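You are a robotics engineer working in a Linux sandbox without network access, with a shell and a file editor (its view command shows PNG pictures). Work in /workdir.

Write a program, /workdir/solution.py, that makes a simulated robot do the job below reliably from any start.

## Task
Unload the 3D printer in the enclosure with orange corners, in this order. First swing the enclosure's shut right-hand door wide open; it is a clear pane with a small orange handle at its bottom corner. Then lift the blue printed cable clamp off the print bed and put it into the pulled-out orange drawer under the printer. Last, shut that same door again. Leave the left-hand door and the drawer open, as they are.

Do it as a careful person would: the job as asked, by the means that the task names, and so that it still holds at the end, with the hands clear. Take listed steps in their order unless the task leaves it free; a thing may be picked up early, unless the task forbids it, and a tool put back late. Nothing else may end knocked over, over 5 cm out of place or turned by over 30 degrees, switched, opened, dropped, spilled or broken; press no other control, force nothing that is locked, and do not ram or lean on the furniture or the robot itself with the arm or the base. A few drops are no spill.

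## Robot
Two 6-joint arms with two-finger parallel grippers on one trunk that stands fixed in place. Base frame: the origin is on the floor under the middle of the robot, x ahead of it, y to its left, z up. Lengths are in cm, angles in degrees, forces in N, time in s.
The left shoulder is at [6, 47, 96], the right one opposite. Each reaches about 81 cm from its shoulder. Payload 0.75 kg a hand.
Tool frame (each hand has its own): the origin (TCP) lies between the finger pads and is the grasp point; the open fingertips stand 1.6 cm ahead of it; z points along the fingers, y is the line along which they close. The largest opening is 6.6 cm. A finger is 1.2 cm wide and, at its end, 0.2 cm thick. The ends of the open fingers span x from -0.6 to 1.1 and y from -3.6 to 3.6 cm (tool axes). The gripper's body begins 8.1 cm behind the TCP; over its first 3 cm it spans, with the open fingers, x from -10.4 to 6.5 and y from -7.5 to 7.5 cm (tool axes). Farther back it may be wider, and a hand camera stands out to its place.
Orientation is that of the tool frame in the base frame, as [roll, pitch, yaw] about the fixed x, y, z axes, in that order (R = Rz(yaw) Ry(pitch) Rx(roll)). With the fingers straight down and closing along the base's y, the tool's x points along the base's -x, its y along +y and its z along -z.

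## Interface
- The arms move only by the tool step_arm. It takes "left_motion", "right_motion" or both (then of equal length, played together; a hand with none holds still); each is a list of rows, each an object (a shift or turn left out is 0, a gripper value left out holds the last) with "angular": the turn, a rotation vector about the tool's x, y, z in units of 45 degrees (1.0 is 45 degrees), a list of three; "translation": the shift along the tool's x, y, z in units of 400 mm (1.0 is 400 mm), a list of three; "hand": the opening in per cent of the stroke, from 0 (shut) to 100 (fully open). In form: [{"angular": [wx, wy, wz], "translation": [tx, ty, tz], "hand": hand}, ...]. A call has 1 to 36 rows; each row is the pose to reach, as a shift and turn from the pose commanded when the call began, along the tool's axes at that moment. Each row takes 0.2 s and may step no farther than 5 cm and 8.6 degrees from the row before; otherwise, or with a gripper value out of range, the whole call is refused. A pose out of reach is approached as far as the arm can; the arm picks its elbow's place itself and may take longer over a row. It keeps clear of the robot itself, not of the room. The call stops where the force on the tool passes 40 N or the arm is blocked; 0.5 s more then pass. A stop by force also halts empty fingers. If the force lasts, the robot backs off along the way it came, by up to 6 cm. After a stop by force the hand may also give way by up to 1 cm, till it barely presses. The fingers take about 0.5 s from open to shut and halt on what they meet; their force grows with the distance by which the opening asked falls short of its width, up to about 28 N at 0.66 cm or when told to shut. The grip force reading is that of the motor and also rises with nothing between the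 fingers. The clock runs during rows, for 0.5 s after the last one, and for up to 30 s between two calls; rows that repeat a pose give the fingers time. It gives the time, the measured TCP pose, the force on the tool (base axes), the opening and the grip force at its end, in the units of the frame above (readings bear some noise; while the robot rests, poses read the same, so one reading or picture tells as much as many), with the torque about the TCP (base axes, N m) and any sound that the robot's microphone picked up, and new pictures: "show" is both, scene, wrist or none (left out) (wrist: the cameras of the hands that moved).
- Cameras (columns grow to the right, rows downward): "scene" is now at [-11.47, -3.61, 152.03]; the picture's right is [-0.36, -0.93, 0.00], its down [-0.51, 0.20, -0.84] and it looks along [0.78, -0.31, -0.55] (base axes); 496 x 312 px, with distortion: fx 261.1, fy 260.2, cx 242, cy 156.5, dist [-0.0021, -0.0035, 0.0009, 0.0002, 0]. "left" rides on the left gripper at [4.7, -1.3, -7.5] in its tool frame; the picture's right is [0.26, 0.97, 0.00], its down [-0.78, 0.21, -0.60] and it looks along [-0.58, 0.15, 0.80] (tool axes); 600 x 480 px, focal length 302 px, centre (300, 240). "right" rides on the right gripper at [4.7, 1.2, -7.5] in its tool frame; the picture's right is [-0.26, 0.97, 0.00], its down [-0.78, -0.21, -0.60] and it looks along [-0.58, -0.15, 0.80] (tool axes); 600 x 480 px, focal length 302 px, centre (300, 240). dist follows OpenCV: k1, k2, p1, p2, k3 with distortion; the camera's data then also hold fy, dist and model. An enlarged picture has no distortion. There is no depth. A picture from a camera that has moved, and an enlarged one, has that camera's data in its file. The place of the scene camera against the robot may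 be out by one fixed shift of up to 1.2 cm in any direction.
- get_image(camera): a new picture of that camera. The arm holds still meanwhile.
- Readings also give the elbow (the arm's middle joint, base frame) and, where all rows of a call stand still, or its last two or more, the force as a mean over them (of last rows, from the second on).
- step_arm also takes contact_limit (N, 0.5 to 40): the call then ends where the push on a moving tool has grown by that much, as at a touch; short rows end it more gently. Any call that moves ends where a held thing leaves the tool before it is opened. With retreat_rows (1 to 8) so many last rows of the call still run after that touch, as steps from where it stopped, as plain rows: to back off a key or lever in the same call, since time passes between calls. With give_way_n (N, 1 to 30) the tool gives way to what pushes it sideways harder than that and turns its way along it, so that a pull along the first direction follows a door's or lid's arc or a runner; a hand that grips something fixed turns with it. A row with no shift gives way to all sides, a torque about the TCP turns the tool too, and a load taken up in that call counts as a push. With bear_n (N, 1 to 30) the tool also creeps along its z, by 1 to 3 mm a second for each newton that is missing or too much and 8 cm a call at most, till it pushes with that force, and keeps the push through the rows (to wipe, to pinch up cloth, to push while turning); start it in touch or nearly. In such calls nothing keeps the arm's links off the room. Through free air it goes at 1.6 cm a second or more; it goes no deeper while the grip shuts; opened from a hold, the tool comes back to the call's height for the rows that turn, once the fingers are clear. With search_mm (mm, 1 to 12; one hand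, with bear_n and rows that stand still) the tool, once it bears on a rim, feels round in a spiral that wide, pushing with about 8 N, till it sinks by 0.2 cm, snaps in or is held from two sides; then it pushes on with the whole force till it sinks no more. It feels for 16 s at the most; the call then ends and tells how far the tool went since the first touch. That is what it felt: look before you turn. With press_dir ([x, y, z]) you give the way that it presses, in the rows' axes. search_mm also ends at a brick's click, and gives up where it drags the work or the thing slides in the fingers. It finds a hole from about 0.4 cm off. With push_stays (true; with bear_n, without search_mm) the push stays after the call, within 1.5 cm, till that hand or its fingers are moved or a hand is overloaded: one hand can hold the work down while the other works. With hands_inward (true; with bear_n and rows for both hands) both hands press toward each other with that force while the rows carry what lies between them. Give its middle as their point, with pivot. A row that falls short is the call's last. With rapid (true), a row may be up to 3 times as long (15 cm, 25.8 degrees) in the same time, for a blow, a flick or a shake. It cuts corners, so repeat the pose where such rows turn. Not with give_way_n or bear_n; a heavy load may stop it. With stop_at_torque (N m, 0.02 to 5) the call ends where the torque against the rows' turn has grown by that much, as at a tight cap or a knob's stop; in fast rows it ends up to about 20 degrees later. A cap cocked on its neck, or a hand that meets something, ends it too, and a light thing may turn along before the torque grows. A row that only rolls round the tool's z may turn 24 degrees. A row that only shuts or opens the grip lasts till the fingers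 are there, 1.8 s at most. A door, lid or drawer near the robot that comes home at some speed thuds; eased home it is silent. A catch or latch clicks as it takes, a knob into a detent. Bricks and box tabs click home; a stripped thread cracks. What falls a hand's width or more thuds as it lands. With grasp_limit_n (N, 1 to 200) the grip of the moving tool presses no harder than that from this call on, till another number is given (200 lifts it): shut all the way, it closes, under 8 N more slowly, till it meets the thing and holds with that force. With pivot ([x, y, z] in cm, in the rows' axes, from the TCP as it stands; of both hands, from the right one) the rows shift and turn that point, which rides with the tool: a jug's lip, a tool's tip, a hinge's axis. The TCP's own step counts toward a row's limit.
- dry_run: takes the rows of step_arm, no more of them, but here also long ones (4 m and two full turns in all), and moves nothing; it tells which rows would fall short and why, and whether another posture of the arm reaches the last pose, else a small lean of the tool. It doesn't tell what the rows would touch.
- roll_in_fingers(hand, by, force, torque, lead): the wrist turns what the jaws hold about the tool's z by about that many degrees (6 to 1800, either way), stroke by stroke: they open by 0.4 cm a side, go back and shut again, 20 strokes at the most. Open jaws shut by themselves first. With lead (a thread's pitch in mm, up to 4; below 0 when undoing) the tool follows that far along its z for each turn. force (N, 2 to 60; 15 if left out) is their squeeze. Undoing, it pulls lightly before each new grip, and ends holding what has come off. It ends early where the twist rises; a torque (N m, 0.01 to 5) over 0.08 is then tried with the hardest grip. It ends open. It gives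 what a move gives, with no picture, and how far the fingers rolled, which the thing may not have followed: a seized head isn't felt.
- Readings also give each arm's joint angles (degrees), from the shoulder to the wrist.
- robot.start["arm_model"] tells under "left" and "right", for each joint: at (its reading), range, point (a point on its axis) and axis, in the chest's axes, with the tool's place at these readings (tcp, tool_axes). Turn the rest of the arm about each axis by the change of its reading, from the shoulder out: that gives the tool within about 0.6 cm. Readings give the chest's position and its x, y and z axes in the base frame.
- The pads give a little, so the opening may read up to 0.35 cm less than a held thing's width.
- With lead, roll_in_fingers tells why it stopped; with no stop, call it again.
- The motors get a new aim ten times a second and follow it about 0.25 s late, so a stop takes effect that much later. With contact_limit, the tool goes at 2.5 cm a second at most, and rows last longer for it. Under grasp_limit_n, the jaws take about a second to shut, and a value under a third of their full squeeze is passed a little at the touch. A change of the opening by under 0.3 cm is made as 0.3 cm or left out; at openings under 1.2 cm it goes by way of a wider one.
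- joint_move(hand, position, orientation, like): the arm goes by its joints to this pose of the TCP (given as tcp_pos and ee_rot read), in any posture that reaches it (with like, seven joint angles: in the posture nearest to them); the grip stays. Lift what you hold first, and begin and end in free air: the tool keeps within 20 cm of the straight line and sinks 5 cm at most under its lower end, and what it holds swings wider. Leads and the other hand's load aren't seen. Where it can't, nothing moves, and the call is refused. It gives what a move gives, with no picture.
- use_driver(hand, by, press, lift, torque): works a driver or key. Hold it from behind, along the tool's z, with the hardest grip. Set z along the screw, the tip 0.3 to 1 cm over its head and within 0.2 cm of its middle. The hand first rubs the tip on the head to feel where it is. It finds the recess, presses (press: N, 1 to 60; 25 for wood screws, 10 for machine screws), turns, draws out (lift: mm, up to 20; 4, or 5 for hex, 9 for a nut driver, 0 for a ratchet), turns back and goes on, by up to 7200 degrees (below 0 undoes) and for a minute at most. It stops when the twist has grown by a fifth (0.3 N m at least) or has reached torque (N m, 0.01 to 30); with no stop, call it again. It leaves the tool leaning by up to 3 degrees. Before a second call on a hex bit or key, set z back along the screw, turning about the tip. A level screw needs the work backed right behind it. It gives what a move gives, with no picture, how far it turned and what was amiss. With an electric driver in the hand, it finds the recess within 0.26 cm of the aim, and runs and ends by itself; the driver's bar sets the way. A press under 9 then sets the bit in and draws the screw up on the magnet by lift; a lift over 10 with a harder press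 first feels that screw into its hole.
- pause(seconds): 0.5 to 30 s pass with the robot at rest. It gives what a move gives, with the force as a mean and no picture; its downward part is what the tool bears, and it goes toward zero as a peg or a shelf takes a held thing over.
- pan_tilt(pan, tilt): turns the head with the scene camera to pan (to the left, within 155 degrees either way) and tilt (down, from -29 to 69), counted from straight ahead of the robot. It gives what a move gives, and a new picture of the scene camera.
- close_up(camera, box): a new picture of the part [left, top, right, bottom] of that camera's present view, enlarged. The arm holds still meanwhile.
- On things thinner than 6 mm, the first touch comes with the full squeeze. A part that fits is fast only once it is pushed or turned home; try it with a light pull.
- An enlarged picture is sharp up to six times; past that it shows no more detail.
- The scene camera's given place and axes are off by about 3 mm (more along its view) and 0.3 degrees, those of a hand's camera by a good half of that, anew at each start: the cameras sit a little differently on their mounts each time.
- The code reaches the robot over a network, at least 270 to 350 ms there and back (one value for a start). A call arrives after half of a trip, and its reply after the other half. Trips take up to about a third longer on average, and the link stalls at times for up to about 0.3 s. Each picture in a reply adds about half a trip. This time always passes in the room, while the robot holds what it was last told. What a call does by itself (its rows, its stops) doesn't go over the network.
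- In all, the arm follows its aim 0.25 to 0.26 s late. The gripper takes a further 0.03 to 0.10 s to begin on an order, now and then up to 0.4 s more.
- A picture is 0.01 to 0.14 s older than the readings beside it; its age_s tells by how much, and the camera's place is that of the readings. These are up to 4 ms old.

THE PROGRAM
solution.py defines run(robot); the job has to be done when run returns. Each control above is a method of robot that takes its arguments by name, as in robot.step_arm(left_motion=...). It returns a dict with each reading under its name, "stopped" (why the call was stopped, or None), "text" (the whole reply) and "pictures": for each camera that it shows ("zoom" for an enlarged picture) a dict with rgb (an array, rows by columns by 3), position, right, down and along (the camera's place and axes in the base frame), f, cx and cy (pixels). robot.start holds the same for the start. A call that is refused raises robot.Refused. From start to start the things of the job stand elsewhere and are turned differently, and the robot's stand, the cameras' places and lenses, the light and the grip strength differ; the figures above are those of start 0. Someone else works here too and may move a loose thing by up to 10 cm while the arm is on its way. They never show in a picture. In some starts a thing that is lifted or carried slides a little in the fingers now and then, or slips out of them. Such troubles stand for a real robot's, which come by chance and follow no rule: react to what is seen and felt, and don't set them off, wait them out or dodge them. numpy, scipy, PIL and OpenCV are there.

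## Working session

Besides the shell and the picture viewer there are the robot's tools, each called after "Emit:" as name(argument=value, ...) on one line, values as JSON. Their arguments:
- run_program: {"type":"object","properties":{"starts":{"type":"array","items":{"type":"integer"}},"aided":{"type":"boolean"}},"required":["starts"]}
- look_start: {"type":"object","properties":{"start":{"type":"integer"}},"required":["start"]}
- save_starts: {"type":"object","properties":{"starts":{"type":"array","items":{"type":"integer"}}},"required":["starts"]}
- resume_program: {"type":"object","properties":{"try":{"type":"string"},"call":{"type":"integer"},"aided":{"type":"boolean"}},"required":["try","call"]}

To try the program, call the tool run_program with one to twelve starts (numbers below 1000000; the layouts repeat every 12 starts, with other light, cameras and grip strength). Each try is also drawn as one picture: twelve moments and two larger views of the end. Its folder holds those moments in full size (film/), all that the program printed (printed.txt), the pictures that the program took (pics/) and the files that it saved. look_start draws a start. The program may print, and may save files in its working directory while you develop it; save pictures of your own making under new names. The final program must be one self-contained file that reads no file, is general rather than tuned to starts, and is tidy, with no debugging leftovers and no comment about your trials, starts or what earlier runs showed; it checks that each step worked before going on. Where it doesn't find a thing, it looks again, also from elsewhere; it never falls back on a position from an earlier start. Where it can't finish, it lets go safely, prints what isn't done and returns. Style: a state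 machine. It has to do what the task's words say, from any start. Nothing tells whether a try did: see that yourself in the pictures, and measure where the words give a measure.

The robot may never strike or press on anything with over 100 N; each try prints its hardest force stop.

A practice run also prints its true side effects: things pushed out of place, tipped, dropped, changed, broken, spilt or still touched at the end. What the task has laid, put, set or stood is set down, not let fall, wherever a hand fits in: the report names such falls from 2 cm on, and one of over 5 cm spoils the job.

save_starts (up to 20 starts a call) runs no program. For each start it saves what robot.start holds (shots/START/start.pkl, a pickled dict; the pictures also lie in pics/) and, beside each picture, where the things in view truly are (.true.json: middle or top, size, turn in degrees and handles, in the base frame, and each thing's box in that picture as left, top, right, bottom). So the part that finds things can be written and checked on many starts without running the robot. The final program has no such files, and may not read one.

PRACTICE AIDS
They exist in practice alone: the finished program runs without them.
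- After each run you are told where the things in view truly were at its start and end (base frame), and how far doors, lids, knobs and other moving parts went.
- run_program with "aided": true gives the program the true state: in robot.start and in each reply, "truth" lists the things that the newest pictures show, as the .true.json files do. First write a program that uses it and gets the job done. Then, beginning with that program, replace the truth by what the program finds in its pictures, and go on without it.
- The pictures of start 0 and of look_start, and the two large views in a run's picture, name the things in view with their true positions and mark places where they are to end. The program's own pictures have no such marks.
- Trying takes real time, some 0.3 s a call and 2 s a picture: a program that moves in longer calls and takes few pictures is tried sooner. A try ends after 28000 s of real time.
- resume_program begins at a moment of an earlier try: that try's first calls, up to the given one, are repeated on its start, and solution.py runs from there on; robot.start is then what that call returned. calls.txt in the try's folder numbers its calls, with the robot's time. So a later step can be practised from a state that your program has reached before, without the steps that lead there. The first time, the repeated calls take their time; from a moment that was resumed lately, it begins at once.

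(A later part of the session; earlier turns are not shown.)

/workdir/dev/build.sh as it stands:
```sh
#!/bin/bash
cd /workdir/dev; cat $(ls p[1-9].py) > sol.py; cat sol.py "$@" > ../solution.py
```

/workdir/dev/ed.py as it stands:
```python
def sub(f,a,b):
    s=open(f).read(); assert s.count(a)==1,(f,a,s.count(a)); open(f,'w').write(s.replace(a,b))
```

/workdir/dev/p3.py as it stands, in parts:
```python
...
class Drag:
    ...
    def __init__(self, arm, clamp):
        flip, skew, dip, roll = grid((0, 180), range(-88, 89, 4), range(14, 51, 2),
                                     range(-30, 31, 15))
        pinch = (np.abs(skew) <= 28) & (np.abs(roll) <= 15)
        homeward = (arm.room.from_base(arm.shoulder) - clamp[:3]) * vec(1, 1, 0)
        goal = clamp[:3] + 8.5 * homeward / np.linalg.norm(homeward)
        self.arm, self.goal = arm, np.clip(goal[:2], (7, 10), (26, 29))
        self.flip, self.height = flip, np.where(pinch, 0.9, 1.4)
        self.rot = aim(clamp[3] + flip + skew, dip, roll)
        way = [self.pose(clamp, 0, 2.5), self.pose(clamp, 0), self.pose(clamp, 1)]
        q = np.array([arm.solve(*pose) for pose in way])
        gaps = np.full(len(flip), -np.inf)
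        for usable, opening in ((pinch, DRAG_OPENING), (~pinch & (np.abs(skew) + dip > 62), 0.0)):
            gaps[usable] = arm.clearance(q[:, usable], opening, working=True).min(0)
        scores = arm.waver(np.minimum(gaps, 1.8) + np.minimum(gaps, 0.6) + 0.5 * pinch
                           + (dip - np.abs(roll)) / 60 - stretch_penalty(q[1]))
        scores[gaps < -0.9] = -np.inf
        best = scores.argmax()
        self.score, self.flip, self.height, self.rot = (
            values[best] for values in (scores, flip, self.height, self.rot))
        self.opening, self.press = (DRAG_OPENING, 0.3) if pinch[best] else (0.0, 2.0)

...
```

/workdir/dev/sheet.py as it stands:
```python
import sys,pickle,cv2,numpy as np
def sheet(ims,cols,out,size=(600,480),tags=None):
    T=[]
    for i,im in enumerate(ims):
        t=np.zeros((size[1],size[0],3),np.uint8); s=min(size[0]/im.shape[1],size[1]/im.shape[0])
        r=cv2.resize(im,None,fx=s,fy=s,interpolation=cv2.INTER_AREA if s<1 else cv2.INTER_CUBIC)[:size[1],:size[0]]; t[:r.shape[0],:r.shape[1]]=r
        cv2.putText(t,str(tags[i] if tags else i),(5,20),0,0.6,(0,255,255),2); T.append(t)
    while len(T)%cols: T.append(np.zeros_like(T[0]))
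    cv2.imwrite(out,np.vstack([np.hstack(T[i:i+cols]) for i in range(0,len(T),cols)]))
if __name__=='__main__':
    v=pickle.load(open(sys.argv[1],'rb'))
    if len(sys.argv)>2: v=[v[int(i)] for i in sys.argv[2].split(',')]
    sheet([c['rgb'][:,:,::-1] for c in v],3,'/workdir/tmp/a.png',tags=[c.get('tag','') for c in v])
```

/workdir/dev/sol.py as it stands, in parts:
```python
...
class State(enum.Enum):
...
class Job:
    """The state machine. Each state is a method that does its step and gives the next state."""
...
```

Emit:
resume_program(try="045_start314", call=50, aided=true)

```text
start 314: the program ran to its end; ended at 365 s after 88 calls; force stops 1, the hardest at 40 N; side effects: tower a left door was changed; picture: runs/055_start314/film.png
truly, at the start (base frame, cm): orange enclosure right door middle [49.4, -8.9, 114.6], turned to 0.0 degrees (shut 0.0, open 130.0); blue cable clamp middle [58.0, 8.4, 100.5], turned -108.0 degrees; orange tool drawer middle [45.3, -7.4, 84.0], slid to 13.0 (shut 0.0, open 16.0); orange enclosure left door middle [39.1, 27.4, 114.6], turned to 105.0 degrees (shut 0.0, open 130.0); orange enclosure power button middle [49.0, 27.7, 97.9], slid to -0.0 (shut 0.0, open 0.3); black enclosure left door middle [44.3, -51.1, 123.0], turned to 99.0 degrees (shut 0.0, open 130.0); hex key middle [41.0, -7.2, 83.3], turned -86.0 degrees; stubby screwdriver middle [47.5, -7.2, 84.7], turned -95.0 degrees; orange enclosure printer dial middle [52.7, 8.4, 96.9], turned to -50.0 degrees (shut -50.0, open 50.0); black enclosure power button middle [53.6, -50.0, 102.6], slid to -0.0 (shut 0.0, open 0.3); pink nozzle label middle [56.4, -47.4, 136.6], turned -90.0 degrees; textured steel sheet middle [65.2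, -0.1, 99.5], turned -90.0 degrees; orange enclosure print bed middle [66.0, -0.1, 98.9], slid to -15.0 (shut -15.0, open 5.0)
truly, at the end (base frame, cm): orange enclosure right door middle [49.4, -8.9, 114.6], turned to -0.0 degrees (shut 0.0, open 130.0); blue cable clamp middle [43.4, -7.2, 84.0], turned -155.0 degrees; orange tool drawer middle [45.3, -7.4, 84.0], slid to 13.0 (shut 0.0, open 16.0); black enclosure left door middle [44.3, -51.1, 123.0], turned to 99.0 degrees (shut 0.0, open 130.0); orange enclosure left door middle [40.1, 29.9, 114.6], turned to 119.8 degrees (shut 0.0, open 130.0); black enclosure power button middle [53.6, -50.0, 102.6], slid to -0.0 (shut 0.0, open 0.3); orange enclosure power button middle [49.0, 27.7, 97.9], slid to -0.0 (shut 0.0, open 0.3); pink nozzle label middle [56.4, -47.4, 136.6], turned -90.0 degrees; black enclosure printer dial middle [56.8, -69.8, 101.4], turned to -50.0 degrees (shut -50.0, open 50.0)
truly, parts that move: orange enclosure right door turns from 0 (shut) to 130 (open) degrees: 0 at the start, 0 to 127.8 on the way, -0 at the end; orange tool drawer slides from 0 (shut) to 160 (open) mm: 130 at the start, 130 to 130 on the way, 130 at the end; orange enclosure left door turns from 0 (shut) to 130 (open) degrees: 105 at the start, 105 to 119.8 on the way, 119.8 at the end; orange enclosure power button slides from 0 (shut) to 3 (open) mm: -0 at the start, -0 to -0 on the way, -0 at the end; black enclosure left door turns from 0 (shut) to 130 (open) degrees: 99 at the start, 99 to 99 on the way, 99 at the end; orange enclosure printer dial turns from -50 (shut) to 50 (open) degrees: -50 at the start, -50 to -50 on the way, -50 at the end; black enclosure power button slides from 0 (shut) to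 3 (open) mm: -0 at the start, -0 to -0 on the way, -0 at the end; orange enclosure print bed slides from -150 (shut) to 50 (open) mm: -150 at the start, -150 to -149.7 on the way, -149.7 at the end
170 Setback in DRAG_CLAMP: the left arm stopped in row 5 (left hand): the force on the tool passed its limit at 40 N (the readings are from after the stop); the commanded pose is now the measured one
365 Done: the clamp is in the drawer and the door is shut.
```

```bash
cd /workdir/runs/055_start314 && grep -v -E '^ *[0-9]+   (fit|setting|sightings|route|door)' log.txt | cut -c1-210 | sed -n 1,45p
```

```text
  137 == SURVEY 
  140 == FIND_CLAMP 
  140   clamp [ 16.25  28.53   6.5  160.  ] -> [ 16.66  28.41   6.5  162.96] overlap 0.77 -> 0.87 
  140 == PICK_CLAMP 
  140   grasp left score -inf skew -48 dip 20
  140   grasp right score -inf skew -48 dip 20
  140 == DRAG_CLAMP 
  140   drag left score -0.4 opening 4.4 [ 9.48 29.  ] [ 0.91 -0.02 -0.41] roll 0 cpu 0.2
  140   drag right score -inf opening 0.0 [10.37 22.7 ] [ 0.25  0.94 -0.24] roll -30 cpu 0.1
  159   l p=[-8.32 19.97  9.48] miss=[-0.32 -0.03 -0.52] e=64 up=1 trim=[0.32 0.03 0.52] F=[-9. 19. -6.] w=6.6 
  161   l p=[-14.13  20.02  10.49] miss=[-0.13  0.02  0.49] e=63 up=0 trim=[0.44 0.01 0.39] F=[ 1.  1. -8.] w=6.6 
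  161   calib site [ 49.94 -20.42  92.61  -0.34] off [ 0.08 -0.36 -0.3  -5.08 -3.37 -3.64] mount [-0.02  0.03  0.02  0.04  0.   -0.02] chi 10.0
  164   grip 4.4 -> 4.4 
  168   l p=[12.82 28.09 12.62] miss=[-0.54 -1.04  1.06] e=50 up=1 trim=[ 0.97  1.03 -0.62] F=[-28.  24.  -1.] w=4.4 
  168   clamp [ 16.66  28.41   6.5  162.96] -> [ 17.09  27.73   7.32 162.81] overlap 0.38 -> 0.74  TRUE clamp [16.7 28.3  7.5] yaw -16 tilt 0 door 127.8
  170 STOP stopped in row 5 (left hand): the force on the tool passed its limit at 40 N (the readings are from after the stop); the commanded pose is now the measured one
  170   l p=[12.88 27.71 12.94] miss=[-0.91 -0.75  1.87] e=49 up=1 trim=[0. 0. 0.] F=[-17.  13.  -4.] w=4.4  MOVED orange enclosure left door 105.0 -> 107.2
  170 PRINT Setback in DRAG_CLAMP: the left arm stopped in row 5 (left hand): the force on the tool passed its limit at 40 N (the readings are from after the stop); the commanded pose is now the measured one
  170 == RECOVER  TRUE clamp [16.7 28.3  7.5] yaw -16 tilt 0 door 127.8
  172   grip 5.9 -> 5.9 
  175   l p=[ 9.59 28.56 15.07] miss=[ 0.44  0.65 -0.42] e=59 up=0 trim=[0. 0. 0.] F=[ 19. -20.   1.] w=5.9 T MOVED orange enclosure left door 107.2 -> 108.3
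  184   l p=[-29.79  67.51  19.25] miss=[-0.09  0.25 -0.17] e=116 up=0 trim=[ 0.14 -0.22  0.21] F=[ 7. -2.  7.] w=5.9 
  184 == FIND_CLAMP  TRUE clamp [16.7 28.3  7.5] yaw -16 tilt 0 door 127.8
  184   clamp [ 16.23  28.53   6.5  160.  ] -> [ 16.66  28.41   6.5  162.91] overlap 0.77 -> 0.87  TRUE clamp [16.7 28.3  7.5] yaw -16 tilt 0 door 127.8
  184 == PICK_CLAMP  TRUE clamp [16.7 28.3  7.5] yaw -16 tilt 0 door 127.8
  184   grasp left score -inf skew -48 dip 20
  184   grasp right score -inf skew -48 dip 20
  184 == DRAG_CLAMP  TRUE clamp [16.7 28.3  7.5] yaw -16 tilt 0 door 127.8
  184   drag left score -0.5 opening 4.4 [ 9.49 29.  ] [ 0.93 -0.02 -0.37] roll 0 cpu 0.2
  184   drag right score -inf opening 0.0 [10.39 22.67] [ 0.25  0.94 -0.24] roll -30 cpu 0.1
  190   grip 4.4 -> 4.4 
  202   l p=[13.67 29.18 12.41] miss=[0.37 0.04 0.89] e=51 up=1 trim=[-0.22 -0.28 -0.65] F=[-4.  1.  8.] w=4.4  MOVED orange enclosure left door 108.3 -> 110.5
  202   clamp [ 16.66  28.41   6.5  162.91] -> [ 17.14  27.8    7.34 163.03] overlap 0.42 -> 0.77  TRUE clamp [16.7 28.3  7.5] yaw -16 tilt 0 door 127.8
  204   l p=[13.69 28.22 11.56] miss=[-0.09 -0.3   0.5 ] e=50 up=1 trim=[-0.1  -0.05 -1.08] F=[-25.  24.   2.] w=4.4  MOVED orange enclosure left door 110.5 -> 111.0
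  206   l p=[14.2  28.83 10.04] miss=[ 0.43  0.31 -1.02] e=50 up=1 trim=[-0.52 -0.34 -0.08] F=[-4.  2.  3.] w=4.4  MOVED orange enclosure left door 111.0 -> 119.8
  207   l p=[13.77 28.73 10.75] miss=[-0.    0.21 -0.31] e=50 up=0 trim=[-0.5  -0.57  0.02] F=[ 6. -5. -6.] w=4.4 
  209   l p=[13.72 28.46 10.03] miss=[-0.06 -0.06  0.47] e=51 up=1 trim=[-0.5  -0.57  0.02] F=[-1.  1.  9.] w=4.4 T
  211   grip 0 -> 2.38 
  217   l p=[ 8.47 29.15  9.87] miss=[0.05 0.13 0.31] e=70 up=0 trim=[-0.5  -0.57  0.02] F=[ 17. -16.  -0.] w=2.38 T
  219   grip 4.4 -> 4.38 
  221   l p=[ 8.41 28.99 12.76] miss=[-0.   -0.03 -0.11] e=65 up=0 trim=[-0.48 -0.55  0.11] F=[ 0.  0. -8.] w=4.38 
  221 == FIND_CLAMP  TRUE clamp [11.3 29.4  7.5] yaw -1 tilt 0 door 127.8
  233   l p=[-30.33  66.91  19.46] miss=[-0.63 -0.35  0.05] e=115 up=0 trim=[ 0.11 -0.22  0.07] F=[ 8. -2.  7.] w=4.38 
  233   clamp [10.79 29.58  6.5   0.  ] -> [11.2  29.55  6.5  -1.9 ] overlap 0.80 -> 0.87  TRUE clamp [11.3 29.4  7.5] yaw -1 tilt 0 door 127.8
  233 == PICK_CLAMP  TRUE clamp [11.3 29.4  7.5] yaw -1 tilt 0 door 127.8
```

```bash
cd /workdir/dev && cat > e65.py <<'EOF'
from ed import sub
sub('p3.py', 'scores[gaps < -0.9] = -np.inf', 'scores[gaps < 0] = -np.inf')
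EOF
PYTHONPATH=. python e65.py && cat > x_drag.py <<'EOF'

_grid = grid
def grid(*axes):
    if len(axes) == 4 and axes[1] == range(-88, 89, 4): axes = (axes[0], axes[1], range(18, 29, 2), axes[3])
    return _grid(*axes)
_pick = Job.pick_clamp
Job.pick_clamp = lambda self: State.DRAG_CLAMP if not self.visits[State.DRAG_CLAMP] else _pick(self)
EOF
./build.sh dbg.py x_drag.py && python c1.py | head -12
```

```text
0 [  8.6  23.7   6.5 -15. ] .........Xrrrrrttttttttt
1 [ 13.8  12.7   6.5 -50. ] ........................
2 [  8.6  28.    6.5 -18. ] .........XXXXXXrrrrrtttt
3 [ 9.5 15.   6.5 47. ] .........rrrtttttttttttt
4 [ 17.1  28.    6.5 -64. ] ...............ttttttttt
5 [  6.5  26.    6.5 -37. ] ...Xrrtttttttttttttttttt
6 [10.6 17.8  6.5 24. ] .............XXXXrrttttt
7 [ 10.8  21.3   6.5 116. ] rrrttttttttttttttttttttt
8 [ 14.3  24.1   6.5 148. ] ..rrrrrttttttttttttttttt
9 [14.4 16.3  6.5 13. ] .......................t
10 [ 11.   18.5   6.5 154. ] ........................
11 [14.3 21.8  6.5  0. ] ...............rtttttttt
```

Emit:
run_program(starts=[318,319,320,323,324,329], aided=true)

```text
start 318: the program ran to its end; ended at 306 s after 102 calls; force stops 0; side effects: none; picture: runs/056_start318/film.png
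truly, at the start (base frame, cm): orange enclosure right door middle [49.4, -3.9, 114.6], turned to 0.0 degrees (shut 0.0, open 130.0); blue cable clamp middle [60.0, 3.2, 100.5], turned -66.0 degrees; orange tool drawer middle [45.3, -2.4, 84.0], slid to 13.0 (shut 0.0, open 16.0); orange enclosure left door middle [39.1, 32.4, 114.6], turned to 105.0 degrees (shut 0.0, open 130.0); orange enclosure printer dial middle [52.7, 13.4, 96.9], turned to -50.0 degrees (shut -50.0, open 50.0); orange enclosure printer stop key middle [52.1, 1.2, 95.8], slid to -0.0 (shut 0.0, open 0.2); orange enclosure printer start key middle [53.6, 1.2, 97.4], slid to -0.0 (shut 0.0, open 0.2); orange enclosure power button middle [49.0, 32.7, 97.9], slid to -0.0 (shut 0.0, open 0.3); hex key middle [41.0, -2.2, 83.3], turned -86.0 degrees; black enclosure left door middle [44.3, -46.1, 123.0], turned to 99.0 degrees (shut 0.0, open 130.0); stubby screwdriver middle [47.5, -2.2, 84.7], turned -95.0 degrees; textured steel sheet middle [65.2, 4.9, 99.5], turned -90.0 degrees; orange enclosure print bed middle [66.0, 4.9, 98.9], slid to -15.0 (shut -15.0, open 5.0)
truly, at the end (base frame, cm): orange enclosure right door middle [49.4, -3.9, 114.6], turned to -0.0 degrees (shut 0.0, open 130.0); blue cable clamp middle [43.4, -2.1, 84.0], turned -162.0 degrees; orange tool drawer middle [45.3, -2.4, 84.0], slid to 13.0 (shut 0.0, open 16.0); orange enclosure left door middle [39.1, 32.4, 114.6], turned to 105.0 degrees (shut 0.0, open 130.0); black enclosure left door middle [44.3, -46.1, 123.0], turned to 99.0 degrees (shut 0.0, open 130.0); black enclosure power button middle [53.6, -45.0, 102.6], slid to -0.0 (shut 0.0, open 0.3); orange enclosure power button middle [49.0, 32.7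, 97.9], slid to -0.0 (shut 0.0, open 0.3); black enclosure printer dial middle [56.9, -64.8, 101.4], turned to -50.0 degrees (shut -50.0, open 50.0); pink nozzle label middle [56.4, -42.4, 136.6], turned -90.0 degrees
truly, parts that move: orange enclosure right door turns from 0 (shut) to 130 (open) degrees: 0 at the start, 0 to 125.8 on the way, -0 at the end; orange tool drawer slides from 0 (shut) to 160 (open) mm: 130 at the start, 130 to 130 on the way, 130 at the end; orange enclosure left door turns from 0 (shut) to 130 (open) degrees: 105 at the start, 105 to 105 on the way, 105 at the end; orange enclosure printer dial turns from -50 (shut) to 50 (open) degrees: -50 at the start, -50 to -50 on the way, -50 at the end; orange enclosure printer stop key slides from 0 (shut) to 2 (open) mm: -0 at the start, -0 to -0 on the way, -0 at the end; orange enclosure printer start key slides from 0 (shut) to 2 (open) mm: -0 at the start, -0 to -0 on the way, -0 at the end; orange enclosure power button slides from 0 (shut) to 3 (open) mm: -0 at the start, -0 to -0 on the way, -0 at the end; black enclosure left door turns from 0 (shut) to 130 (open) degrees: 99 at the start, 99 to 99 on the way, 99 at the end
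305 Done: the clamp is in the drawer and the door is shut.

start 319: the program ran to its end; ended at 395 s after 124 calls; force stops 0; side effects: none; picture: runs/056_start319/film.png
truly, at the start (base frame, cm): orange enclosure right door middle [49.4, 1.1, 114.6], turned to 0.0 degrees (shut 0.0, open 130.0); blue cable clamp middle [60.2, 11.7, 100.5], turned 26.0 degrees; orange tool drawer middle [45.3, 2.6, 84.0], slid to 13.0 (shut 0.0, open 16.0); orange enclosure left door middle [39.1, 37.4, 114.6], turned to 105.0 degrees (shut 0.0, open 130.0); orange enclosure printer stop key middle [52.1, 6.2, 95.8], slid to -0.0 (shut 0.0, open 0.2); orange enclosure printer start key middle [53.6, 6.2, 97.4], slid to -0.0 (shut 0.0, open 0.2); orange enclosure printer dial middle [52.7, 18.4, 96.9], turned to -50.0 degrees (shut -50.0, open 50.0); black enclosure left door middle [44.3, -41.1, 123.0], turned to 99.0 degrees (shut 0.0, open 130.0); hex key middle [41.0, 2.8, 83.3], turned -86.0 degrees; stubby screwdriver middle [47.5, 2.8, 84.7], turned -95.0 degrees; orange enclosure power button middle [49.0, 37.7, 97.9], slid to -0.0 (shut 0.0, open 0.3); black enclosure power button middle [53.6, -40.0, 102.6], slid to -0.0 (shut 0.0, open 0.3); textured steel sheet middle [65.2, 9.9, 99.5], turned -90.0 degrees; orange enclosure print bed middle [66.0, 9.9, 98.9], slid to -15.0 (shut -15.0, open 5.0); pink nozzle label middle [56.4, -37.4, 136.6], turned -90.0 degrees
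truly, at the end (base frame, cm): orange enclosure right door middle [49.4, 1.1, 114.6], turned to -0.0 degrees (shut 0.0, open 130.0); blue cable clamp middle [43.0, 2.0, 84.0], turned 25.0 degrees; orange tool drawer middle [45.3, 2.6, 84.0], slid to 13.02 (shut 0.0, open 16.0); orange enclosure left door middle [39.1, 37.4, 114.6], turned to 105.0 degrees (shut 0.0, open 130.0); black enclosure left door middle [44.3, -41.1, 123.0], turned to 99.0 degrees (shut 0.0, open 130.0); orange enclosure power button middle [49.0, 37.7, 97.9], slid to -0.0 (shut 0.0, open 0.3); black enclosure power button middle [53.6, -40.0, 102.6], slid to -0.0 (shut 0.0, open 0.3); black enclosure printer dial middle [56.8, -59.8, 101.4], turned to -50.0 degrees (shut -50.0, open 50.0); pink nozzle label middle [56.4, -37.4, 136.6], turned -90.0 degrees
truly, parts that move: orange enclosure right door turns from 0 (shut) to 130 (open) degrees: 0 at the start, 0 to 125.4 on the way, -0 at the end; orange tool drawer slides from 0 (shut) to 160 (open) mm: 130 at the start, 130 to 130.2 on the way, 130.2 at the end; orange enclosure left door turns from 0 (shut) to 130 (open) degrees: 105 at the start, 105 to 105 on the way, 105 at the end; orange enclosure printer stop key slides from 0 (shut) to 2 (open) mm: -0 at the start, -0 to -0 on the way, -0 at the end; orange enclosure printer start key slides from 0 (shut) to 2 (open) mm: -0 at the start, -0 to -0 on the way, -0 at the end; orange enclosure printer dial turns from -50 (shut) to 50 (open) degrees: -50 at the start, -50 to -50 on the way, -50 at the end; black enclosure left door turns from 0 (shut) to 130 (open) degrees: 99 at the start, 99 to 99 on the way, 99 at the end; orange enclosure power button slides from 0 (shut) to 3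 (open) mm: -0 at the start, -0 to -0 on the way, -0 at the end
394 Done: the clamp is in the drawer and the door is shut.

start 320: the program ran to its end; ended at 425 s after 142 calls; force stops 0; side effects: none; picture: runs/056_start320/film.png
truly, at the start (base frame, cm): orange enclosure right door middle [44.4, -13.9, 114.6], turned to 0.0 degrees (shut 0.0, open 130.0); blue cable clamp middle [58.7, -0.5, 100.5], turned 58.0 degrees; orange tool drawer middle [40.3, -12.4, 84.0], slid to 13.0 (shut 0.0, open 16.0); orange enclosure left door middle [34.1, 22.4, 114.6], turned to 105.0 degrees (shut 0.0, open 130.0); orange enclosure power button middle [44.0, 22.7, 97.9], slid to -0.0 (shut 0.0, open 0.3); hex key middle [36.0, -12.2, 83.3], turned -86.0 degrees; stubby screwdriver middle [42.5, -12.2, 84.7], turned -95.0 degrees; black enclosure left door middle [39.3, -56.1, 123.0], turned to 99.0 degrees (shut 0.0, open 130.0); orange enclosure printer dial middle [47.7, 3.4, 96.9], turned to -50.0 degrees (shut -50.0, open 50.0); blue filament offcut middle [59.1, -22.0, 93.1], turned -106.0 degrees; textured steel sheet middle [60.2, -5.1, 99.5], turned -90.0 degrees; orange enclosure print bed middle [61.0, -5.1, 98.9], slid to -15.0 (shut -15.0, open 5.0); black enclosure power button middle [48.6, -55.0, 102.6], slid to -0.0 (shut 0.0, open 0.3); pink nozzle label middle [51.4, -52.4, 136.6], turned -90.0 degrees; filament feed tube middle [70.3, -20.2, 129.8]; orange enclosure print head middle [70.8, -12.8, 125.2], slid to 7.8 (shut -11.0, open 11.0)
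truly, at the end (base frame, cm): orange enclosure right door middle [44.4, -13.9, 114.6], turned to -0.0 degrees (shut 0.0, open 130.0); blue cable clamp middle [37.9, -11.4, 84.3], turned 13.0 degrees; orange tool drawer middle [40.3, -12.4, 84.0], slid to 13.0 (shut 0.0, open 16.0); black enclosure left door middle [39.3, -56.1, 123.0], turned to 99.0 degrees (shut 0.0, open 130.0); orange enclosure left door middle [34.1, 22.4, 114.6], turned to 105.0 degrees (shut 0.0, open 130.0); black enclosure power button middle [48.6, -55.0, 102.6], slid to -0.0 (shut 0.0, open 0.3); orange enclosure power button middle [44.0, 22.7, 97.9], slid to -0.0 (shut 0.0, open 0.3); pink nozzle label middle [51.4, -52.4, 136.6], turned -90.0 degrees; print spatula middle [52.3, -51.1, 85.2], turned -90.0 degrees
truly, parts that move: orange enclosure right door turns from 0 (shut) to 130 (open) degrees: 0 at the start, 0 to 130 on the way, -0 at the end; orange tool drawer slides from 0 (shut) to 160 (open) mm: 130 at the start, 130 to 130 on the way, 130 at the end; orange enclosure left door turns from 0 (shut) to 130 (open) degrees: 105 at the start, 105 to 105 on the way, 105 at the end; orange enclosure power button slides from 0 (shut) to 3 (open) mm: -0 at the start, -0 to -0 on the way, -0 at the end; black enclosure left door turns from 0 (shut) to 130 (open) degrees: 99 at the start, 99 to 99 on the way, 99 at the end; orange enclosure printer dial turns from -50 (shut) to 50 (open) degrees: -50 at the start, -50 to -50 on the way, -50 at the end; orange enclosure print bed slides from -150 (shut) to 50 (open) mm: -150 at the start, -150 to -150 on the way, -150 at the end; black enclosure power button slides from 0 (shut) to 3 (open) mm: -0 at the start, -0 to -0 on the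 way, -0 at the end
424 Done: the clamp is in the drawer and the door is shut.

start 323: the program ran to its end; ended at 294 s after 100 calls; force stops 0; side effects: none; picture: runs/056_start323/film.png
truly, at the start (base frame, cm): orange enclosure right door middle [44.4, -13.9, 114.6], turned to 0.0 degrees (shut 0.0, open 130.0); blue cable clamp middle [58.7, -2.8, 100.5], turned -90.0 degrees; orange tool drawer middle [40.3, -12.4, 84.0], slid to 13.0 (shut 0.0, open 16.0); orange enclosure left door middle [34.1, 22.4, 114.6], turned to 105.0 degrees (shut 0.0, open 130.0); black enclosure left door middle [39.3, -56.1, 123.0], turned to 99.0 degrees (shut 0.0, open 130.0); orange enclosure power button middle [44.0, 22.7, 97.9], slid to -0.0 (shut 0.0, open 0.3); pink nozzle label middle [51.4, -52.4, 136.6], turned -90.0 degrees; hex key middle [36.0, -12.2, 83.3], turned -86.0 degrees; stubby screwdriver middle [42.5, -12.2, 84.7], turned -95.0 degrees; orange enclosure printer dial middle [47.7, 3.4, 96.9], turned to -50.0 degrees (shut -50.0, open 50.0); textured steel sheet middle [60.2, -5.1, 99.5], turned -90.0 degrees
truly, at the end (base frame, cm): orange enclosure right door middle [44.4, -13.9, 114.6], turned to 0.0 degrees (shut 0.0, open 130.0); blue cable clamp middle [37.6, -12.3, 84.0], turned -162.0 degrees; orange tool drawer middle [40.0, -12.4, 84.0], slid to 13.33 (shut 0.0, open 16.0); black enclosure left door middle [39.3, -56.1, 123.0], turned to 99.0 degrees (shut 0.0, open 130.0); orange enclosure left door middle [34.1, 22.4, 114.6], turned to 105.0 degrees (shut 0.0, open 130.0); black enclosure power button middle [48.6, -55.0, 102.6], slid to -0.0 (shut 0.0, open 0.3); orange enclosure power button middle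 [44.0, 22.7, 97.9], slid to -0.0 (shut 0.0, open 0.3); pink nozzle label middle [51.4, -52.4, 136.6], turned -90.0 degrees; black enclosure printer dial middle [51.8, -74.8, 101.4], turned to -50.0 degrees (shut -50.0, open 50.0); print spatula middle [52.3, -51.1, 85.2], turned -90.0 degrees
truly, parts that move: orange enclosure right door turns from 0 (shut) to 130 (open) degrees: 0 at the start, 0 to 130 on the way, 0 at the end; orange tool drawer slides from 0 (shut) to 160 (open) mm: 130 at the start, 130 to 133.3 on the way, 133.3 at the end; orange enclosure left door turns from 0 (shut) to 130 (open) degrees: 105 at the start, 105 to 105 on the way, 105 at the end; black enclosure left door turns from 0 (shut) to 130 (open) degrees: 99 at the start, 99 to 99 on the way, 99 at the end; orange enclosure power button slides from 0 (shut) to 3 (open) mm: -0 at the start, -0 to -0 on the way, -0 at the end; orange enclosure printer dial turns from -50 (shut) to 50 (open) degrees: -50 at the start, -50 to -50 on the way, -50 at the end; black enclosure printer dial turns from -50 (shut) to 50 (open) degrees: -50 at the start, -50 to -50 on the way, -50 at the end; orange enclosure printer stop key slides from 0 (shut) to 2 (open) mm: -0 at the start, -0 to -0 on the way, -0 at the end
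294 Done: the clamp is in the drawer and the door is shut.

start 324: the program ran to its end; ended at 300 s after 110 calls; force stops 0; side effects: none; picture: runs/056_start324/film.png
truly, at the start (base frame, cm): orange enclosure right door middle [54.4, -8.9, 114.6], turned to 0.0 degrees (shut 0.0, open 130.0); blue cable clamp middle [63.0, 4.1, 100.5], turned -105.0 degrees; orange tool drawer middle [50.3, -7.4, 84.0], slid to 13.0 (shut 0.0, open 16.0); orange enclosure left door middle [44.1, 27.4, 114.6], turned to 105.0 degrees (shut 0.0, open 130.0); orange enclosure power button middle [54.0, 27.7, 97.9], slid to -0.0 (shut 0.0, open 0.3); hex key middle [46.0, -7.2, 83.3], turned -86.0 degrees; orange enclosure printer stop key middle [57.1, -3.8, 95.8], slid to -0.0 (shut 0.0, open 0.2); orange enclosure printer start key middle [58.6, -3.8, 97.4], slid to -0.0 (shut 0.0, open 0.2); stubby screwdriver middle [52.5, -7.2, 84.7], turned -95.0 degrees; orange enclosure printer dial middle [57.7, 8.4, 96.9], turned to -50.0 degrees (shut -50.0, open 50.0); black enclosure left door middle [49.3, -51.1, 123.0], turned to 99.0 degrees (shut 0.0, open 130.0)
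truly, at the end (base frame, cm): orange enclosure right door middle [54.4, -8.9, 114.6], turned to -0.0 degrees (shut 0.0, open 130.0); blue cable clamp middle [48.0, -7.9, 84.0], turned -163.0 degrees; orange tool drawer middle [50.1, -7.4, 84.0], slid to 13.21 (shut 0.0, open 16.0); black enclosure left door middle [49.3, -51.1, 123.0], turned to 99.0 degrees (shut 0.0, open 130.0); orange enclosure left door middle [44.1, 27.4, 114.6], turned to 105.0 degrees (shut 0.0, open 130.0); black enclosure power button middle [58.6, -50.0, 102.6], slid to -0.0 (shut 0.0, open 0.3); orange enclosure power button middle [54.0, 27.7, 97.9], slid to -0.0 (shut 0.0, open 0.3)
truly, parts that move: orange enclosure right door turns from 0 (shut) to 130 (open) degrees: 0 at the start, 0 to 128.4 on the way, -0 at the end; orange tool drawer slides from 0 (shut) to 160 (open) mm: 130 at the start, 130 to 132.1 on the way, 132.1 at the end; orange enclosure left door turns from 0 (shut) to 130 (open) degrees: 105 at the start, 105 to 105 on the way, 105 at the end; orange enclosure power button slides from 0 (shut) to 3 (open) mm: -0 at the start, -0 to -0 on the way, -0 at the end; orange enclosure printer stop key slides from 0 (shut) to 2 (open) mm: -0 at the start, -0 to -0 on the way, -0 at the end; orange enclosure printer start key slides from 0 (shut) to 2 (open) mm: -0 at the start, -0 to -0 on the way, -0 at the end; orange enclosure printer dial turns from -50 (shut) to 50 (open) degrees: -50 at the start, -50 to -50 on the way, -50 at the end; black enclosure left door turns from 0 (shut) to 130 (open) degrees: 99 at the start, 99 to 99 on the way, 99 at the end
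161 Setback in PICK_CLAMP: the clamp is no longer where it was
299 Done: the clamp is in the drawer and the door is shut.

start 329: the program ran to its end; ended at 508 s after 186 calls; force stops 0; side effects: none; picture: runs/056_start329/film.png
truly, at the start (base frame, cm): orange enclosure right door middle [49.4, -8.9, 114.6], turned to 0.0 degrees (shut 0.0, open 130.0); blue cable clamp middle [55.9, 6.4, 100.5], turned -127.0 degrees; orange tool drawer middle [45.3, -7.4, 84.0], slid to 13.0 (shut 0.0, open 16.0); orange enclosure left door middle [39.1, 27.4, 114.6], turned to 105.0 degrees (shut 0.0, open 130.0); orange enclosure power button middle [49.0, 27.7, 97.9], slid to -0.0 (shut 0.0, open 0.3); black enclosure left door middle [44.3, -51.1, 123.0], turned to 99.0 degrees (shut 0.0, open 130.0); hex key middle [41.0, -7.2, 83.3], turned -86.0 degrees; stubby screwdriver middle [47.5, -7.2, 84.7], turned -95.0 degrees; black enclosure power button middle [53.6, -50.0, 102.6], slid to -0.0 (shut 0.0, open 0.3); pink nozzle label middle [56.4, -47.4, 136.6], turned -90.0 degrees; orange enclosure printer dial middle [52.7, 8.4, 96.9], turned to -50.0 degrees (shut -50.0, open 50.0)
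truly, at the end (base frame, cm): orange enclosure right door middle [49.4, -8.9, 114.6], turned to -0.0 degrees (shut 0.0, open 130.0); blue cable clamp middle [43.2, -7.0, 84.0], turned -154.0 degrees; orange tool drawer middle [45.2, -7.4, 84.0], slid to 13.17 (shut 0.0, open 16.0); black enclosure left door middle [44.3, -51.1, 123.0], turned to 99.0 degrees (shut 0.0, open 130.0); orange enclosure left door middle [39.1, 27.4, 114.6], turned to 105.4 degrees (shut 0.0, open 130.0); black enclosure power button middle [53.6, -50.0, 102.6], slid to -0.0 (shut 0.0, open 0.3); orange enclosure power button middle [49.0, 27.7, 97.9], slid to -0.0 (shut 0.0, open 0.3); pink nozzle label middle [56.4, -47.4, 136.6], turned -90.0 degrees; black enclosure printer dial middle [56.8, -69.8, 101.4], turned to -50.0 degrees (shut -50.0, open 50.0)
truly, parts that move: orange enclosure right door turns from 0 (shut) to 130 (open) degrees: 0 at the start, 0 to 127.8 on the way, -0 at the end; orange tool drawer slides from 0 (shut) to 160 (open) mm: 130 at the start, 130 to 131.7 on the way, 131.7 at the end; orange enclosure left door turns from 0 (shut) to 130 (open) degrees: 105 at the start, 104.8 to 105.4 on the way, 105.4 at the end; orange enclosure power button slides from 0 (shut) to 3 (open) mm: -0 at the start, -0 to -0 on the way, -0 at the end; black enclosure left door turns from 0 (shut) to 130 (open) degrees: 99 at the start, 99 to 99 on the way, 99 at the end; black enclosure power button slides from 0 (shut) to 3 (open) mm: -0 at the start, -0 to -0 on the way, -0 at the end; orange enclosure printer dial turns from -50 (shut) to 50 (open) degrees: -50 at the start, -50 to -50 on the way, -50 at the end; black enclosure printer dial turns from -50 (shut) to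 50 (open) degrees: -50 at the start, -50 to -50 on the way, -50 at the end
171 Setback in PICK_CLAMP: the clamp is no longer where it was
254 Setback in LIFT_CLAMP: the left arm stopped in row 7 (left hand): the held thing left the tool; the commanded pose is now the measured one
304 Setback in LIFT_CLAMP: the left arm stopped in row 8 (left hand): the held thing left the tool; the commanded pose is now the measured one
350 The clamp has slid in the fingers; it is set down to be taken afresh.
507 Done: the clamp is in the drawer and the door is shut.
```

```bash
cd /workdir/runs && for s in 318 319 320 323 324 329; do echo "--- $s"; grep -E '== (FIND|LIFT|STOW)|  drag .*score -?[0-9]|grasp .*score -?[0-9]|PRINT|MOVED orange enc|seat|sticks' 056_start$s/log.txt | sed 's/door [0-9.]*$//' | cut -c1-170; done
```

```text
--- 318
  118 == FIND_CLAMP  TRUE clamp [10.6 17.8  7.5] yaw 24 tilt 0 
  118   drag left score 3.4 opening 4.4 [ 7.   23.08] [ 0.88 -0.04 -0.47] roll 0 cpu 0.1
  118   drag right score 3.3 opening 4.4 [ 7.   12.03] [ 0.9   0.15 -0.41] roll 0 cpu 0.1
  160 == FIND_CLAMP  TRUE clamp [ 9.6 22.9  7.5] yaw -3 tilt 0 
  175   grasp left score 1.3 skew 0 dip 36
  175   grasp right score -0.0 skew 32 dip 20
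  200 == LIFT_CLAMP  TRUE clamp [ 9.7 23.   7.5] yaw -5 tilt 0 
  200   sticks False 0.77 0.80 0.69 0.62 0.55 31
  202   seat 32 33 iou 0.96 area 5978 5941  TRUE clamp [ 8.4 23.2 11.9] yaw -5 tilt 1 
  202 == STOW_CLAMP  TRUE clamp [ 8.4 23.2 11.9] yaw -5 tilt 1 
  219 == FIND_CLAMP  TRUE clamp [-6.  12.5 -9. ] yaw -72 tilt 0 
  305 PRINT Done: the clamp is in the drawer and the door is shut.
--- 319
  116 == FIND_CLAMP  TRUE clamp [10.8 21.3  7.5] yaw 116 tilt 0 
  116   drag left score 2.9 opening 0.0 [ 7.   25.91] [ 0.88 -0.1  -0.47] roll 0 cpu 0.1
  152 == FIND_CLAMP  TRUE clamp [ 7.8 23.2  7.5] yaw 115 tilt 0 
  165   grasp left score 0.9 skew 28 dip 52
  198 == FIND_CLAMP  TRUE clamp [ 8.5 23.2  7.5] yaw 143 tilt 0 
  215   grasp left score 1.7 skew 0 dip 50
  244 == LIFT_CLAMP  TRUE clamp [ 8.5 22.9  7.5] yaw 145 tilt 0 
  244   sticks False 0.68 0.81 0.72 0.61 0.54 36
  247   seat 37 38 iou 0.96 area 7841 7913  TRUE clamp [ 7.9 23.2 12.5] yaw 145 tilt 0 
  247 == STOW_CLAMP  TRUE clamp [ 7.9 23.2 12.5] yaw 145 tilt 0 
  262 == FIND_CLAMP  TRUE clamp [-6.4 11.6 -9. ] yaw 115 tilt 0 
  394 PRINT Done: the clamp is in the drawer and the door is shut.
--- 320
  105 == FIND_CLAMP  TRUE clamp [14.3 24.1  7.5] yaw 148 tilt 0 
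  105   drag right score 2.4 opening 0.0 [ 8.   18.49] [ 0.88  0.1  -0.47] roll 30 cpu 0.1
  141 == FIND_CLAMP  TRUE clamp [12.9 22.2  7.8] yaw 139 tilt 87 
  153   grasp right score -0.1 skew 48 dip 40
  185 == FIND_CLAMP  TRUE clamp [14.6 22.2  7.8] yaw 164 tilt 87 
  197   grasp right score 0.8 skew 20 dip 40
  230 == FIND_CLAMP  TRUE clamp [14.7 22.5  7.8] yaw 182 tilt 87 
  242   grasp right score 1.0 skew 16 dip 42
  274 == FIND_CLAMP  TRUE clamp [14.9 22.2  7.8] yaw 190 tilt 87 
  288   grasp right score 1.5 skew 0 dip 42
  320 == LIFT_CLAMP  TRUE clamp [15.  21.4  7.8] yaw 187 tilt 89 
  320   sticks False 0.69 0.78 0.68 0.58 0.54 57
  323   seat 58 59 iou 0.91 area 5932 6402  TRUE clamp [13.1 21.1 12.5] yaw 181 tilt 89 
  323 == STOW_CLAMP  TRUE clamp [13.1 21.1 12.5] yaw 181 tilt 89 
  341 == FIND_CLAMP  TRUE clamp [-6.5 13.2 -8.7] yaw 103 tilt 87 
  424 PRINT Done: the clamp is in the drawer and the door is shut.
--- 323
  113 == FIND_CLAMP  TRUE clamp [14.3 21.8  7.5] yaw 0 tilt 0 
  113   drag right score 3.2 opening 4.4 [ 7.76 16.4 ] [ 0.81  0.35 -0.47] roll 0 cpu 0.1
  152 == FIND_CLAMP  TRUE clamp [ 9.5 16.9  7.5] yaw 23 tilt 0 
  166   grasp right score 1.8 skew 0 dip 56
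  192 == LIFT_CLAMP  TRUE clamp [ 9.5 16.9  7.5] yaw 24 tilt 0 
  192   sticks False 0.69 0.67 0.51 0.41 0.37 28
  195   seat 29 30 iou 0.96 area 7330 7467  TRUE clamp [ 8.8 16.7 12.4] yaw 24 tilt 0 
  195 == STOW_CLAMP  TRUE clamp [ 8.8 16.7 12.4] yaw 24 tilt 0 
  210 == FIND_CLAMP  TRUE clamp [-6.8 12.3 -9. ] yaw -72 tilt 0 
  294 PRINT Done: the clamp is in the drawer and the door is shut.
--- 324
  103 == FIND_CLAMP  TRUE clamp [ 8.6 23.7  7.5] yaw -15 tilt 0 
  103   drag left score 3.4 opening 4.4 [ 7.   28.84] [ 0.86 -0.19 -0.47] roll 0 cpu 0.1
  103   drag right score 2.8 opening 0.0 [ 7.   17.98] [ 0.68  0.56 -0.47] roll 0 cpu 0.1
  137 == FIND_CLAMP  TRUE clamp [ 9.  27.8  7.5] yaw -13 tilt 0 
  147   grasp left score 1.4 skew 4 dip 44
  161 PRINT Setback in PICK_CLAMP: the clamp is no longer where it was
  176 == FIND_CLAMP  TRUE clamp [11.8 20.5  7.5] yaw -19 tilt 0 
  176   grasp left score 1.0 skew 0 dip 28
  176   grasp right score -0.5 skew 44 dip 26
  199 == LIFT_CLAMP  TRUE clamp [11.8 20.5  7.6] yaw -18 tilt 0 
  199   sticks False 0.40 0.40 0.36 0.33 0.31 42
  203   seat 43 44 iou 0.76 area 2435 2735  TRUE clamp [ 9.6 21.2 11.8] yaw -17 tilt 1 
  203 == STOW_CLAMP  TRUE clamp [ 9.6 21.2 11.8] yaw -17 tilt 1 
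  221 == FIND_CLAMP  TRUE clamp [-6.4 11.7 -9. ] yaw -73 tilt 0 
  299 PRINT Done: the clamp is in the drawer and the door is shut.
--- 329
  106 == FIND_CLAMP  TRUE clamp [ 6.5 26.   7.5] yaw -37 tilt 0 
  106   drag left score 3.1 opening 4.4 [ 7. 29.] [ 0.94 -0.17 -0.31] roll 0 cpu 0.1
  106   drag right score 2.9 opening 0.0 [ 7.   19.85] [ 0.77  0.44 -0.47] roll 0 cpu 0.1
  138 == FIND_CLAMP  TRUE clamp [ 8.8 27.4  7.5] yaw -36 tilt 0 
  153   grasp left score 0.2 skew 36 dip 32
  171 PRINT Setback in PICK_CLAMP: the clamp is no longer where it was
  189 == FIND_CLAMP  TRUE clamp [13.  22.6  7.5] yaw -37 tilt 0 
  189   grasp left score -1.2 skew 24 dip 22
  216   l p=[ 8.38 24.64 12.21] miss=[-0.17 -0.09  0.02] e=68 up=0 trim=[-0.03  0.1   0.57] F=[ 17. -18.  -2.] w=6.59  MOVED orange enclosure left door 105.0 -> 104.8
  216 == FIND_CLAMP  TRUE clamp [13.1 23.   7.5] yaw -18 tilt 0 
  227   grasp left score -0.5 skew 4 dip 24
  227   grasp right score -1.2 skew 48 dip 30
  251 == LIFT_CLAMP  TRUE clamp [13.2 23.1  7.5] yaw -20 tilt 0 
  251   sticks False 0.18 0.18 0.17 0.17 0.16 51
  254 PRINT Setback in LIFT_CLAMP: the left arm stopped in row 7 (left hand): the held thing left the tool; the commanded pose is now the measured one
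  260   l p=[ 5.42 25.67 13.74] miss=[ 0.07 -0.02 -0.33] e=75 up=0 trim=[0. 0. 0.] F=[ 16. -17.   0.] w=1.49 T MOVED orange enclosure left door 104.8 -> 105.4
  275 == FIND_CLAMP  TRUE clamp [11.9 23.9  7.5] yaw -15 tilt 0 
  275   grasp left score 0.3 skew 4 dip 20
  275   grasp right score -0.5 skew 36 dip 22
  300 == LIFT_CLAMP  TRUE clamp [12.  24.2  7.5] yaw -16 tilt 0 
  300   sticks False 0.14 0.12 0.10 0.08 0.06 65
  304 PRINT Setback in LIFT_CLAMP: the left arm stopped in row 8 (left hand): the held thing left the tool; the commanded pose is now the measured one
  320 == FIND_CLAMP  TRUE clamp [ 9.9 24.5  7.5] yaw -11 tilt 0 
  320   grasp left score 1.1 skew 0 dip 28
  320   grasp right score 0.2 skew 28 dip 22
  347 == LIFT_CLAMP  TRUE clamp [10.  24.5  7.5] yaw -12 tilt 0 
  347   sticks False 0.25 0.24 0.22 0.22 0.22 79
  350   seat 80 81 iou 0.26 area 2308 5382  TRUE clamp [ 7.5 25.   9.5] yaw -11 tilt 34 
  350 PRINT The clamp has slid in the fingers; it is set down to be taken afresh.
  357 == FIND_CLAMP  TRUE clamp [ 9.8 24.4  7.5] yaw -12 tilt 0 
  371   grasp left score 1.1 skew 0 dip 28
  371   grasp right score 0.2 skew 28 dip 24
  395 == LIFT_CLAMP  TRUE clamp [ 9.8 24.2  7.5] yaw -10 tilt 0 
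  395   sticks False 0.42 0.39 0.36 0.33 0.32 91
  398   seat 92 93 iou 0.74 area 3093 3088  TRUE clamp [ 8.6 24.7 11.6] yaw -10 tilt 0 
  398 == STOW_CLAMP  TRUE clamp [ 8.6 24.7 11.6] yaw -10 tilt 0 
  414 == FIND_CLAMP  TRUE clamp [-6.2 12.6 -9. ] yaw -64 tilt 0 
  507 PRINT Done: the clamp is in the drawer and the door is shut.
```

```bash
cd /workdir/dev && cat show.py | head -20; python show.py 056_start329:51,65,79,80,81,91 2>&1 | tail -3; grep -v -E '^ *[0-9]+   (fit|setting|sightings|route|door)' ../runs/056_start329/log.txt | awk '$1>=227 && $1<=400' | grep -E ' l p=|grip|clamp \[.* 7\.[0-9]+ +-?[0-9.]+ *\] overlap|calib' | cut -c1-190 | head -64
```

```text
import sys,pickle,cv2,numpy as np,glob
from sheet import sheet
def load(run):
    run,_,st=str(run).partition(':')
    return pickle.load(open(glob.glob(f'/workdir/runs/{int(run):03d}_start{st or "*"}/log.pkl')[0],'rb'))
if __name__=='__main__':
    V=load(sys.argv[1])['views']; idx=range(len(V))
    if len(sys.argv)>2: idx=[int(i) for i in sys.argv[2].split(',')]
    ims=[]
    for i in idx:
        v=V[i]; im=cv2.imdecode(v['jpg'],1); im=(255*(im/255.)**.75).astype(np.uint8)
        for p in v['outline']: cv2.circle(im,tuple(np.round(p).astype(int).tolist()),0,(0,255,0),-1)
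        ims.append(im)
    n=len(ims); cols=2 if n<=4 else 3 if n<=9 else 4
    sheet(ims,cols,'/workdir/tmp/a.png',size=(600,480) if n<=6 else (450,360) if n<=9 else (400,300),tags=[f"{i} {V[i]['tag']}" for i in idx])
def view_of(v):
    import sol
    rgb=cv2.imdecode(v['jpg'],1)[:,:,::-1]
    w=sol.View(dict(rgb=rgb,f=v['focal'][0],fy=v['focal'][1],cx=v['centre'][0],cy=v['centre'][1],position=v['eye'],right=v['axes'][:,0],down=v['axes'][:,1],along=v['axes'][:,2]))
    w.covers=[sol.Solid(p,sol.HIDDEN) for p in v['covers']]
    return pickle.load(open(glob.glob(f'/workdir/runs/{int(run):03d}_start{st or "*"}/log.pkl')[0],'rb'))
                                                       ~~~^^^^^
ValueError: invalid literal for int() with base 10: '056_start329'
  227   l p=[-29.13  66.8   19.58] miss=[-0.08  0.14  0.4 ] e=114 up=0 trim=[ 0.05 -0.03  0.17] F=[ 7. -2.  9.] w=6.59 
  232   grip 5.3 -> 5.29 
  243   l p=[ 8.28 24.29 11.41] miss=[ 0.04 -0.24 -0.77] e=67 up=1 trim=[0.02 0.21 0.93] F=[ 1. -3.  5.] w=5.29 
  246   l p=[ 9.68 24.52 10.52] miss=[0.2  0.12 0.35] e=65 up=1 trim=[-0.18  0.08  0.59] F=[-13.  13.  -0.] w=5.29 
  248   l p=[10.53 24.05  8.75] miss=[-0.2  -0.09  0.45] e=64 up=1 trim=[-0.18  0.08  0.59] F=[-13.  12.   3.] w=5.29 T
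  250   l p=[10.53 24.13  8.21] miss=[-0.21 -0.02  0.37] e=65 up=1 trim=[-0.18  0.08  0.59] F=[ 1. -3.  6.] w=5.29 T
  251   grip 0 -> 2.42 
  254   l p=[ 8.8  24.67 11.34] miss=[ 0.26 -0.14 -0.98] e=67 up=0 trim=[0. 0. 0.] F=[-7.  9. -3.] w=0.0 
  256   grip 1.5 -> 1.49 
  260   l p=[ 5.42 25.67 13.74] miss=[ 0.07 -0.02 -0.33] e=75 up=0 trim=[0. 0. 0.] F=[ 16. -17.   0.] w=1.49 T MOVED orange enclosure left door 104.8 -> 105.4
  275   l p=[-29.08  66.59  18.68] miss=[-0.03 -0.07 -0.51] e=116 up=0 trim=[0.03 0.07 0.51] F=[7. 1. 8.] w=1.49 
  282   grip 5.3 -> 5.29 
  293   l p=[ 6.64 25.07 12.17] miss=[-0.19 -0.18  0.23] e=74 up=1 trim=[0.22 0.24 0.29] F=[ 2. -5.  5.] w=5.29 
  296   l p=[ 8.37 25.39  9.75] miss=[ 0.29  0.16 -0.14] e=73 up=1 trim=[-0.07  0.08  0.43] F=[-14.  14.  -0.] w=5.29 
  298   l p=[ 9.26 24.93  8.03] miss=[-0.03  0.11 -0.07] e=71 up=1 trim=[-0.07  0.08  0.43] F=[-14.  16.   0.] w=5.29 T
  300   grip 0 -> 2.39 
  304   l p=[ 6.99 25.39 11.92] miss=[ 0.    0.05 -0.04] e=74 up=0 trim=[0. 0. 0.] F=[-1.  1. -1.] w=0.0 
  305   grip 1.5 -> 1.49 
  320   l p=[-28.94  66.65  18.98] miss=[ 0.12 -0.01 -0.2 ] e=115 up=0 trim=[-0.11  0.02  0.2 ] F=[ 7. -3.  9.] w=1.49 
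  327   grip 5.0 -> 5.0 
  341   l p=[ 4.69 25.43 12.44] miss=[-0.3  -0.1   0.05] e=72 up=1 trim=[0.19 0.12 0.15] F=[ 0. -2.  5.] w=5.0 
  343   l p=[ 6.35 25.55 10.19] miss=[ 0.27  0.18 -0.16] e=71 up=1 trim=[-0.09 -0.06  0.32] F=[-14.  15.  -2.] w=5.0 
  345   l p=[ 6.75 25.34  8.54] miss=[-0.    0.03  0.  ] e=71 up=1 trim=[-0.09 -0.06  0.32] F=[ 2. -5.  5.] w=5.0 T
  347   grip 0 -> 2.39 
  350   l p=[ 5.27 25.59 12.69] miss=[-0.15  0.   -0.03] e=70 up=0 trim=[ 0.06 -0.06  0.34] F=[-1.  2. -9.] w=2.39 
  352   l p=[ 6.77 25.12  9.28] miss=[ 0.02 -0.19  0.74] e=71 up=1 trim=[ 0.06 -0.06  0.34] F=[ 3. -6. 10.] w=2.39 T
  354   grip 5.0 -> 5.0 
  357   l p=[ 4.72 25.7  12.57] miss=[ 0.12 -0.06 -0.14] e=72 up=0 trim=[-0.05 -0.02  0.38] F=[ 12. -14.  -0.] w=5.0 
  371   l p=[-29.13  66.61  19.43] miss=[-0.08 -0.05  0.25] e=115 up=0 trim=[0.03 0.04 0.13] F=[ 7. -3.  9.] w=5.0 
  371   grip 5.0 -> 5.0 
  386   l p=[ 4.87 25.29 12.9 ] miss=[-0.06 -0.14  0.5 ] e=72 up=0 trim=[ 0.06  0.1  -0.39] F=[ 13. -18.   1.] w=5.0 
  388   l p=[ 6.37 25.23  9.52] miss=[ 0.07 -0.05 -0.68] e=72 up=1 trim=[-0.01  0.16  0.29] F=[-8.  8.  1.] w=5.0 
  390   l p=[ 6.43 25.41  9.72] miss=[ 0.13  0.12 -0.48] e=71 up=0 trim=[-0.08  0.06  0.43] F=[-1.  1. -8.] w=5.0 
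  391   l p=[ 6.37 25.42 10.3 ] miss=[0.07 0.14 0.1 ] e=71 up=0 trim=[-0.15 -0.01  0.31] F=[ 15. -15.  -1.] w=5.0 
  394   l p=[ 7.29 24.9   8.18] miss=[-0.02 -0.16 -0.1 ] e=70 up=1 trim=[-0.15 -0.01  0.31] F=[-12.  14.   1.] w=5.0 T
  395   grip 0 -> 2.39 
  398   l p=[ 6.1  25.33 12.34] miss=[ 0.07 -0.03 -0.11] e=69 up=0 trim=[-0.21  0.01  0.34] F=[-0.  1. -8.] w=2.39 
```

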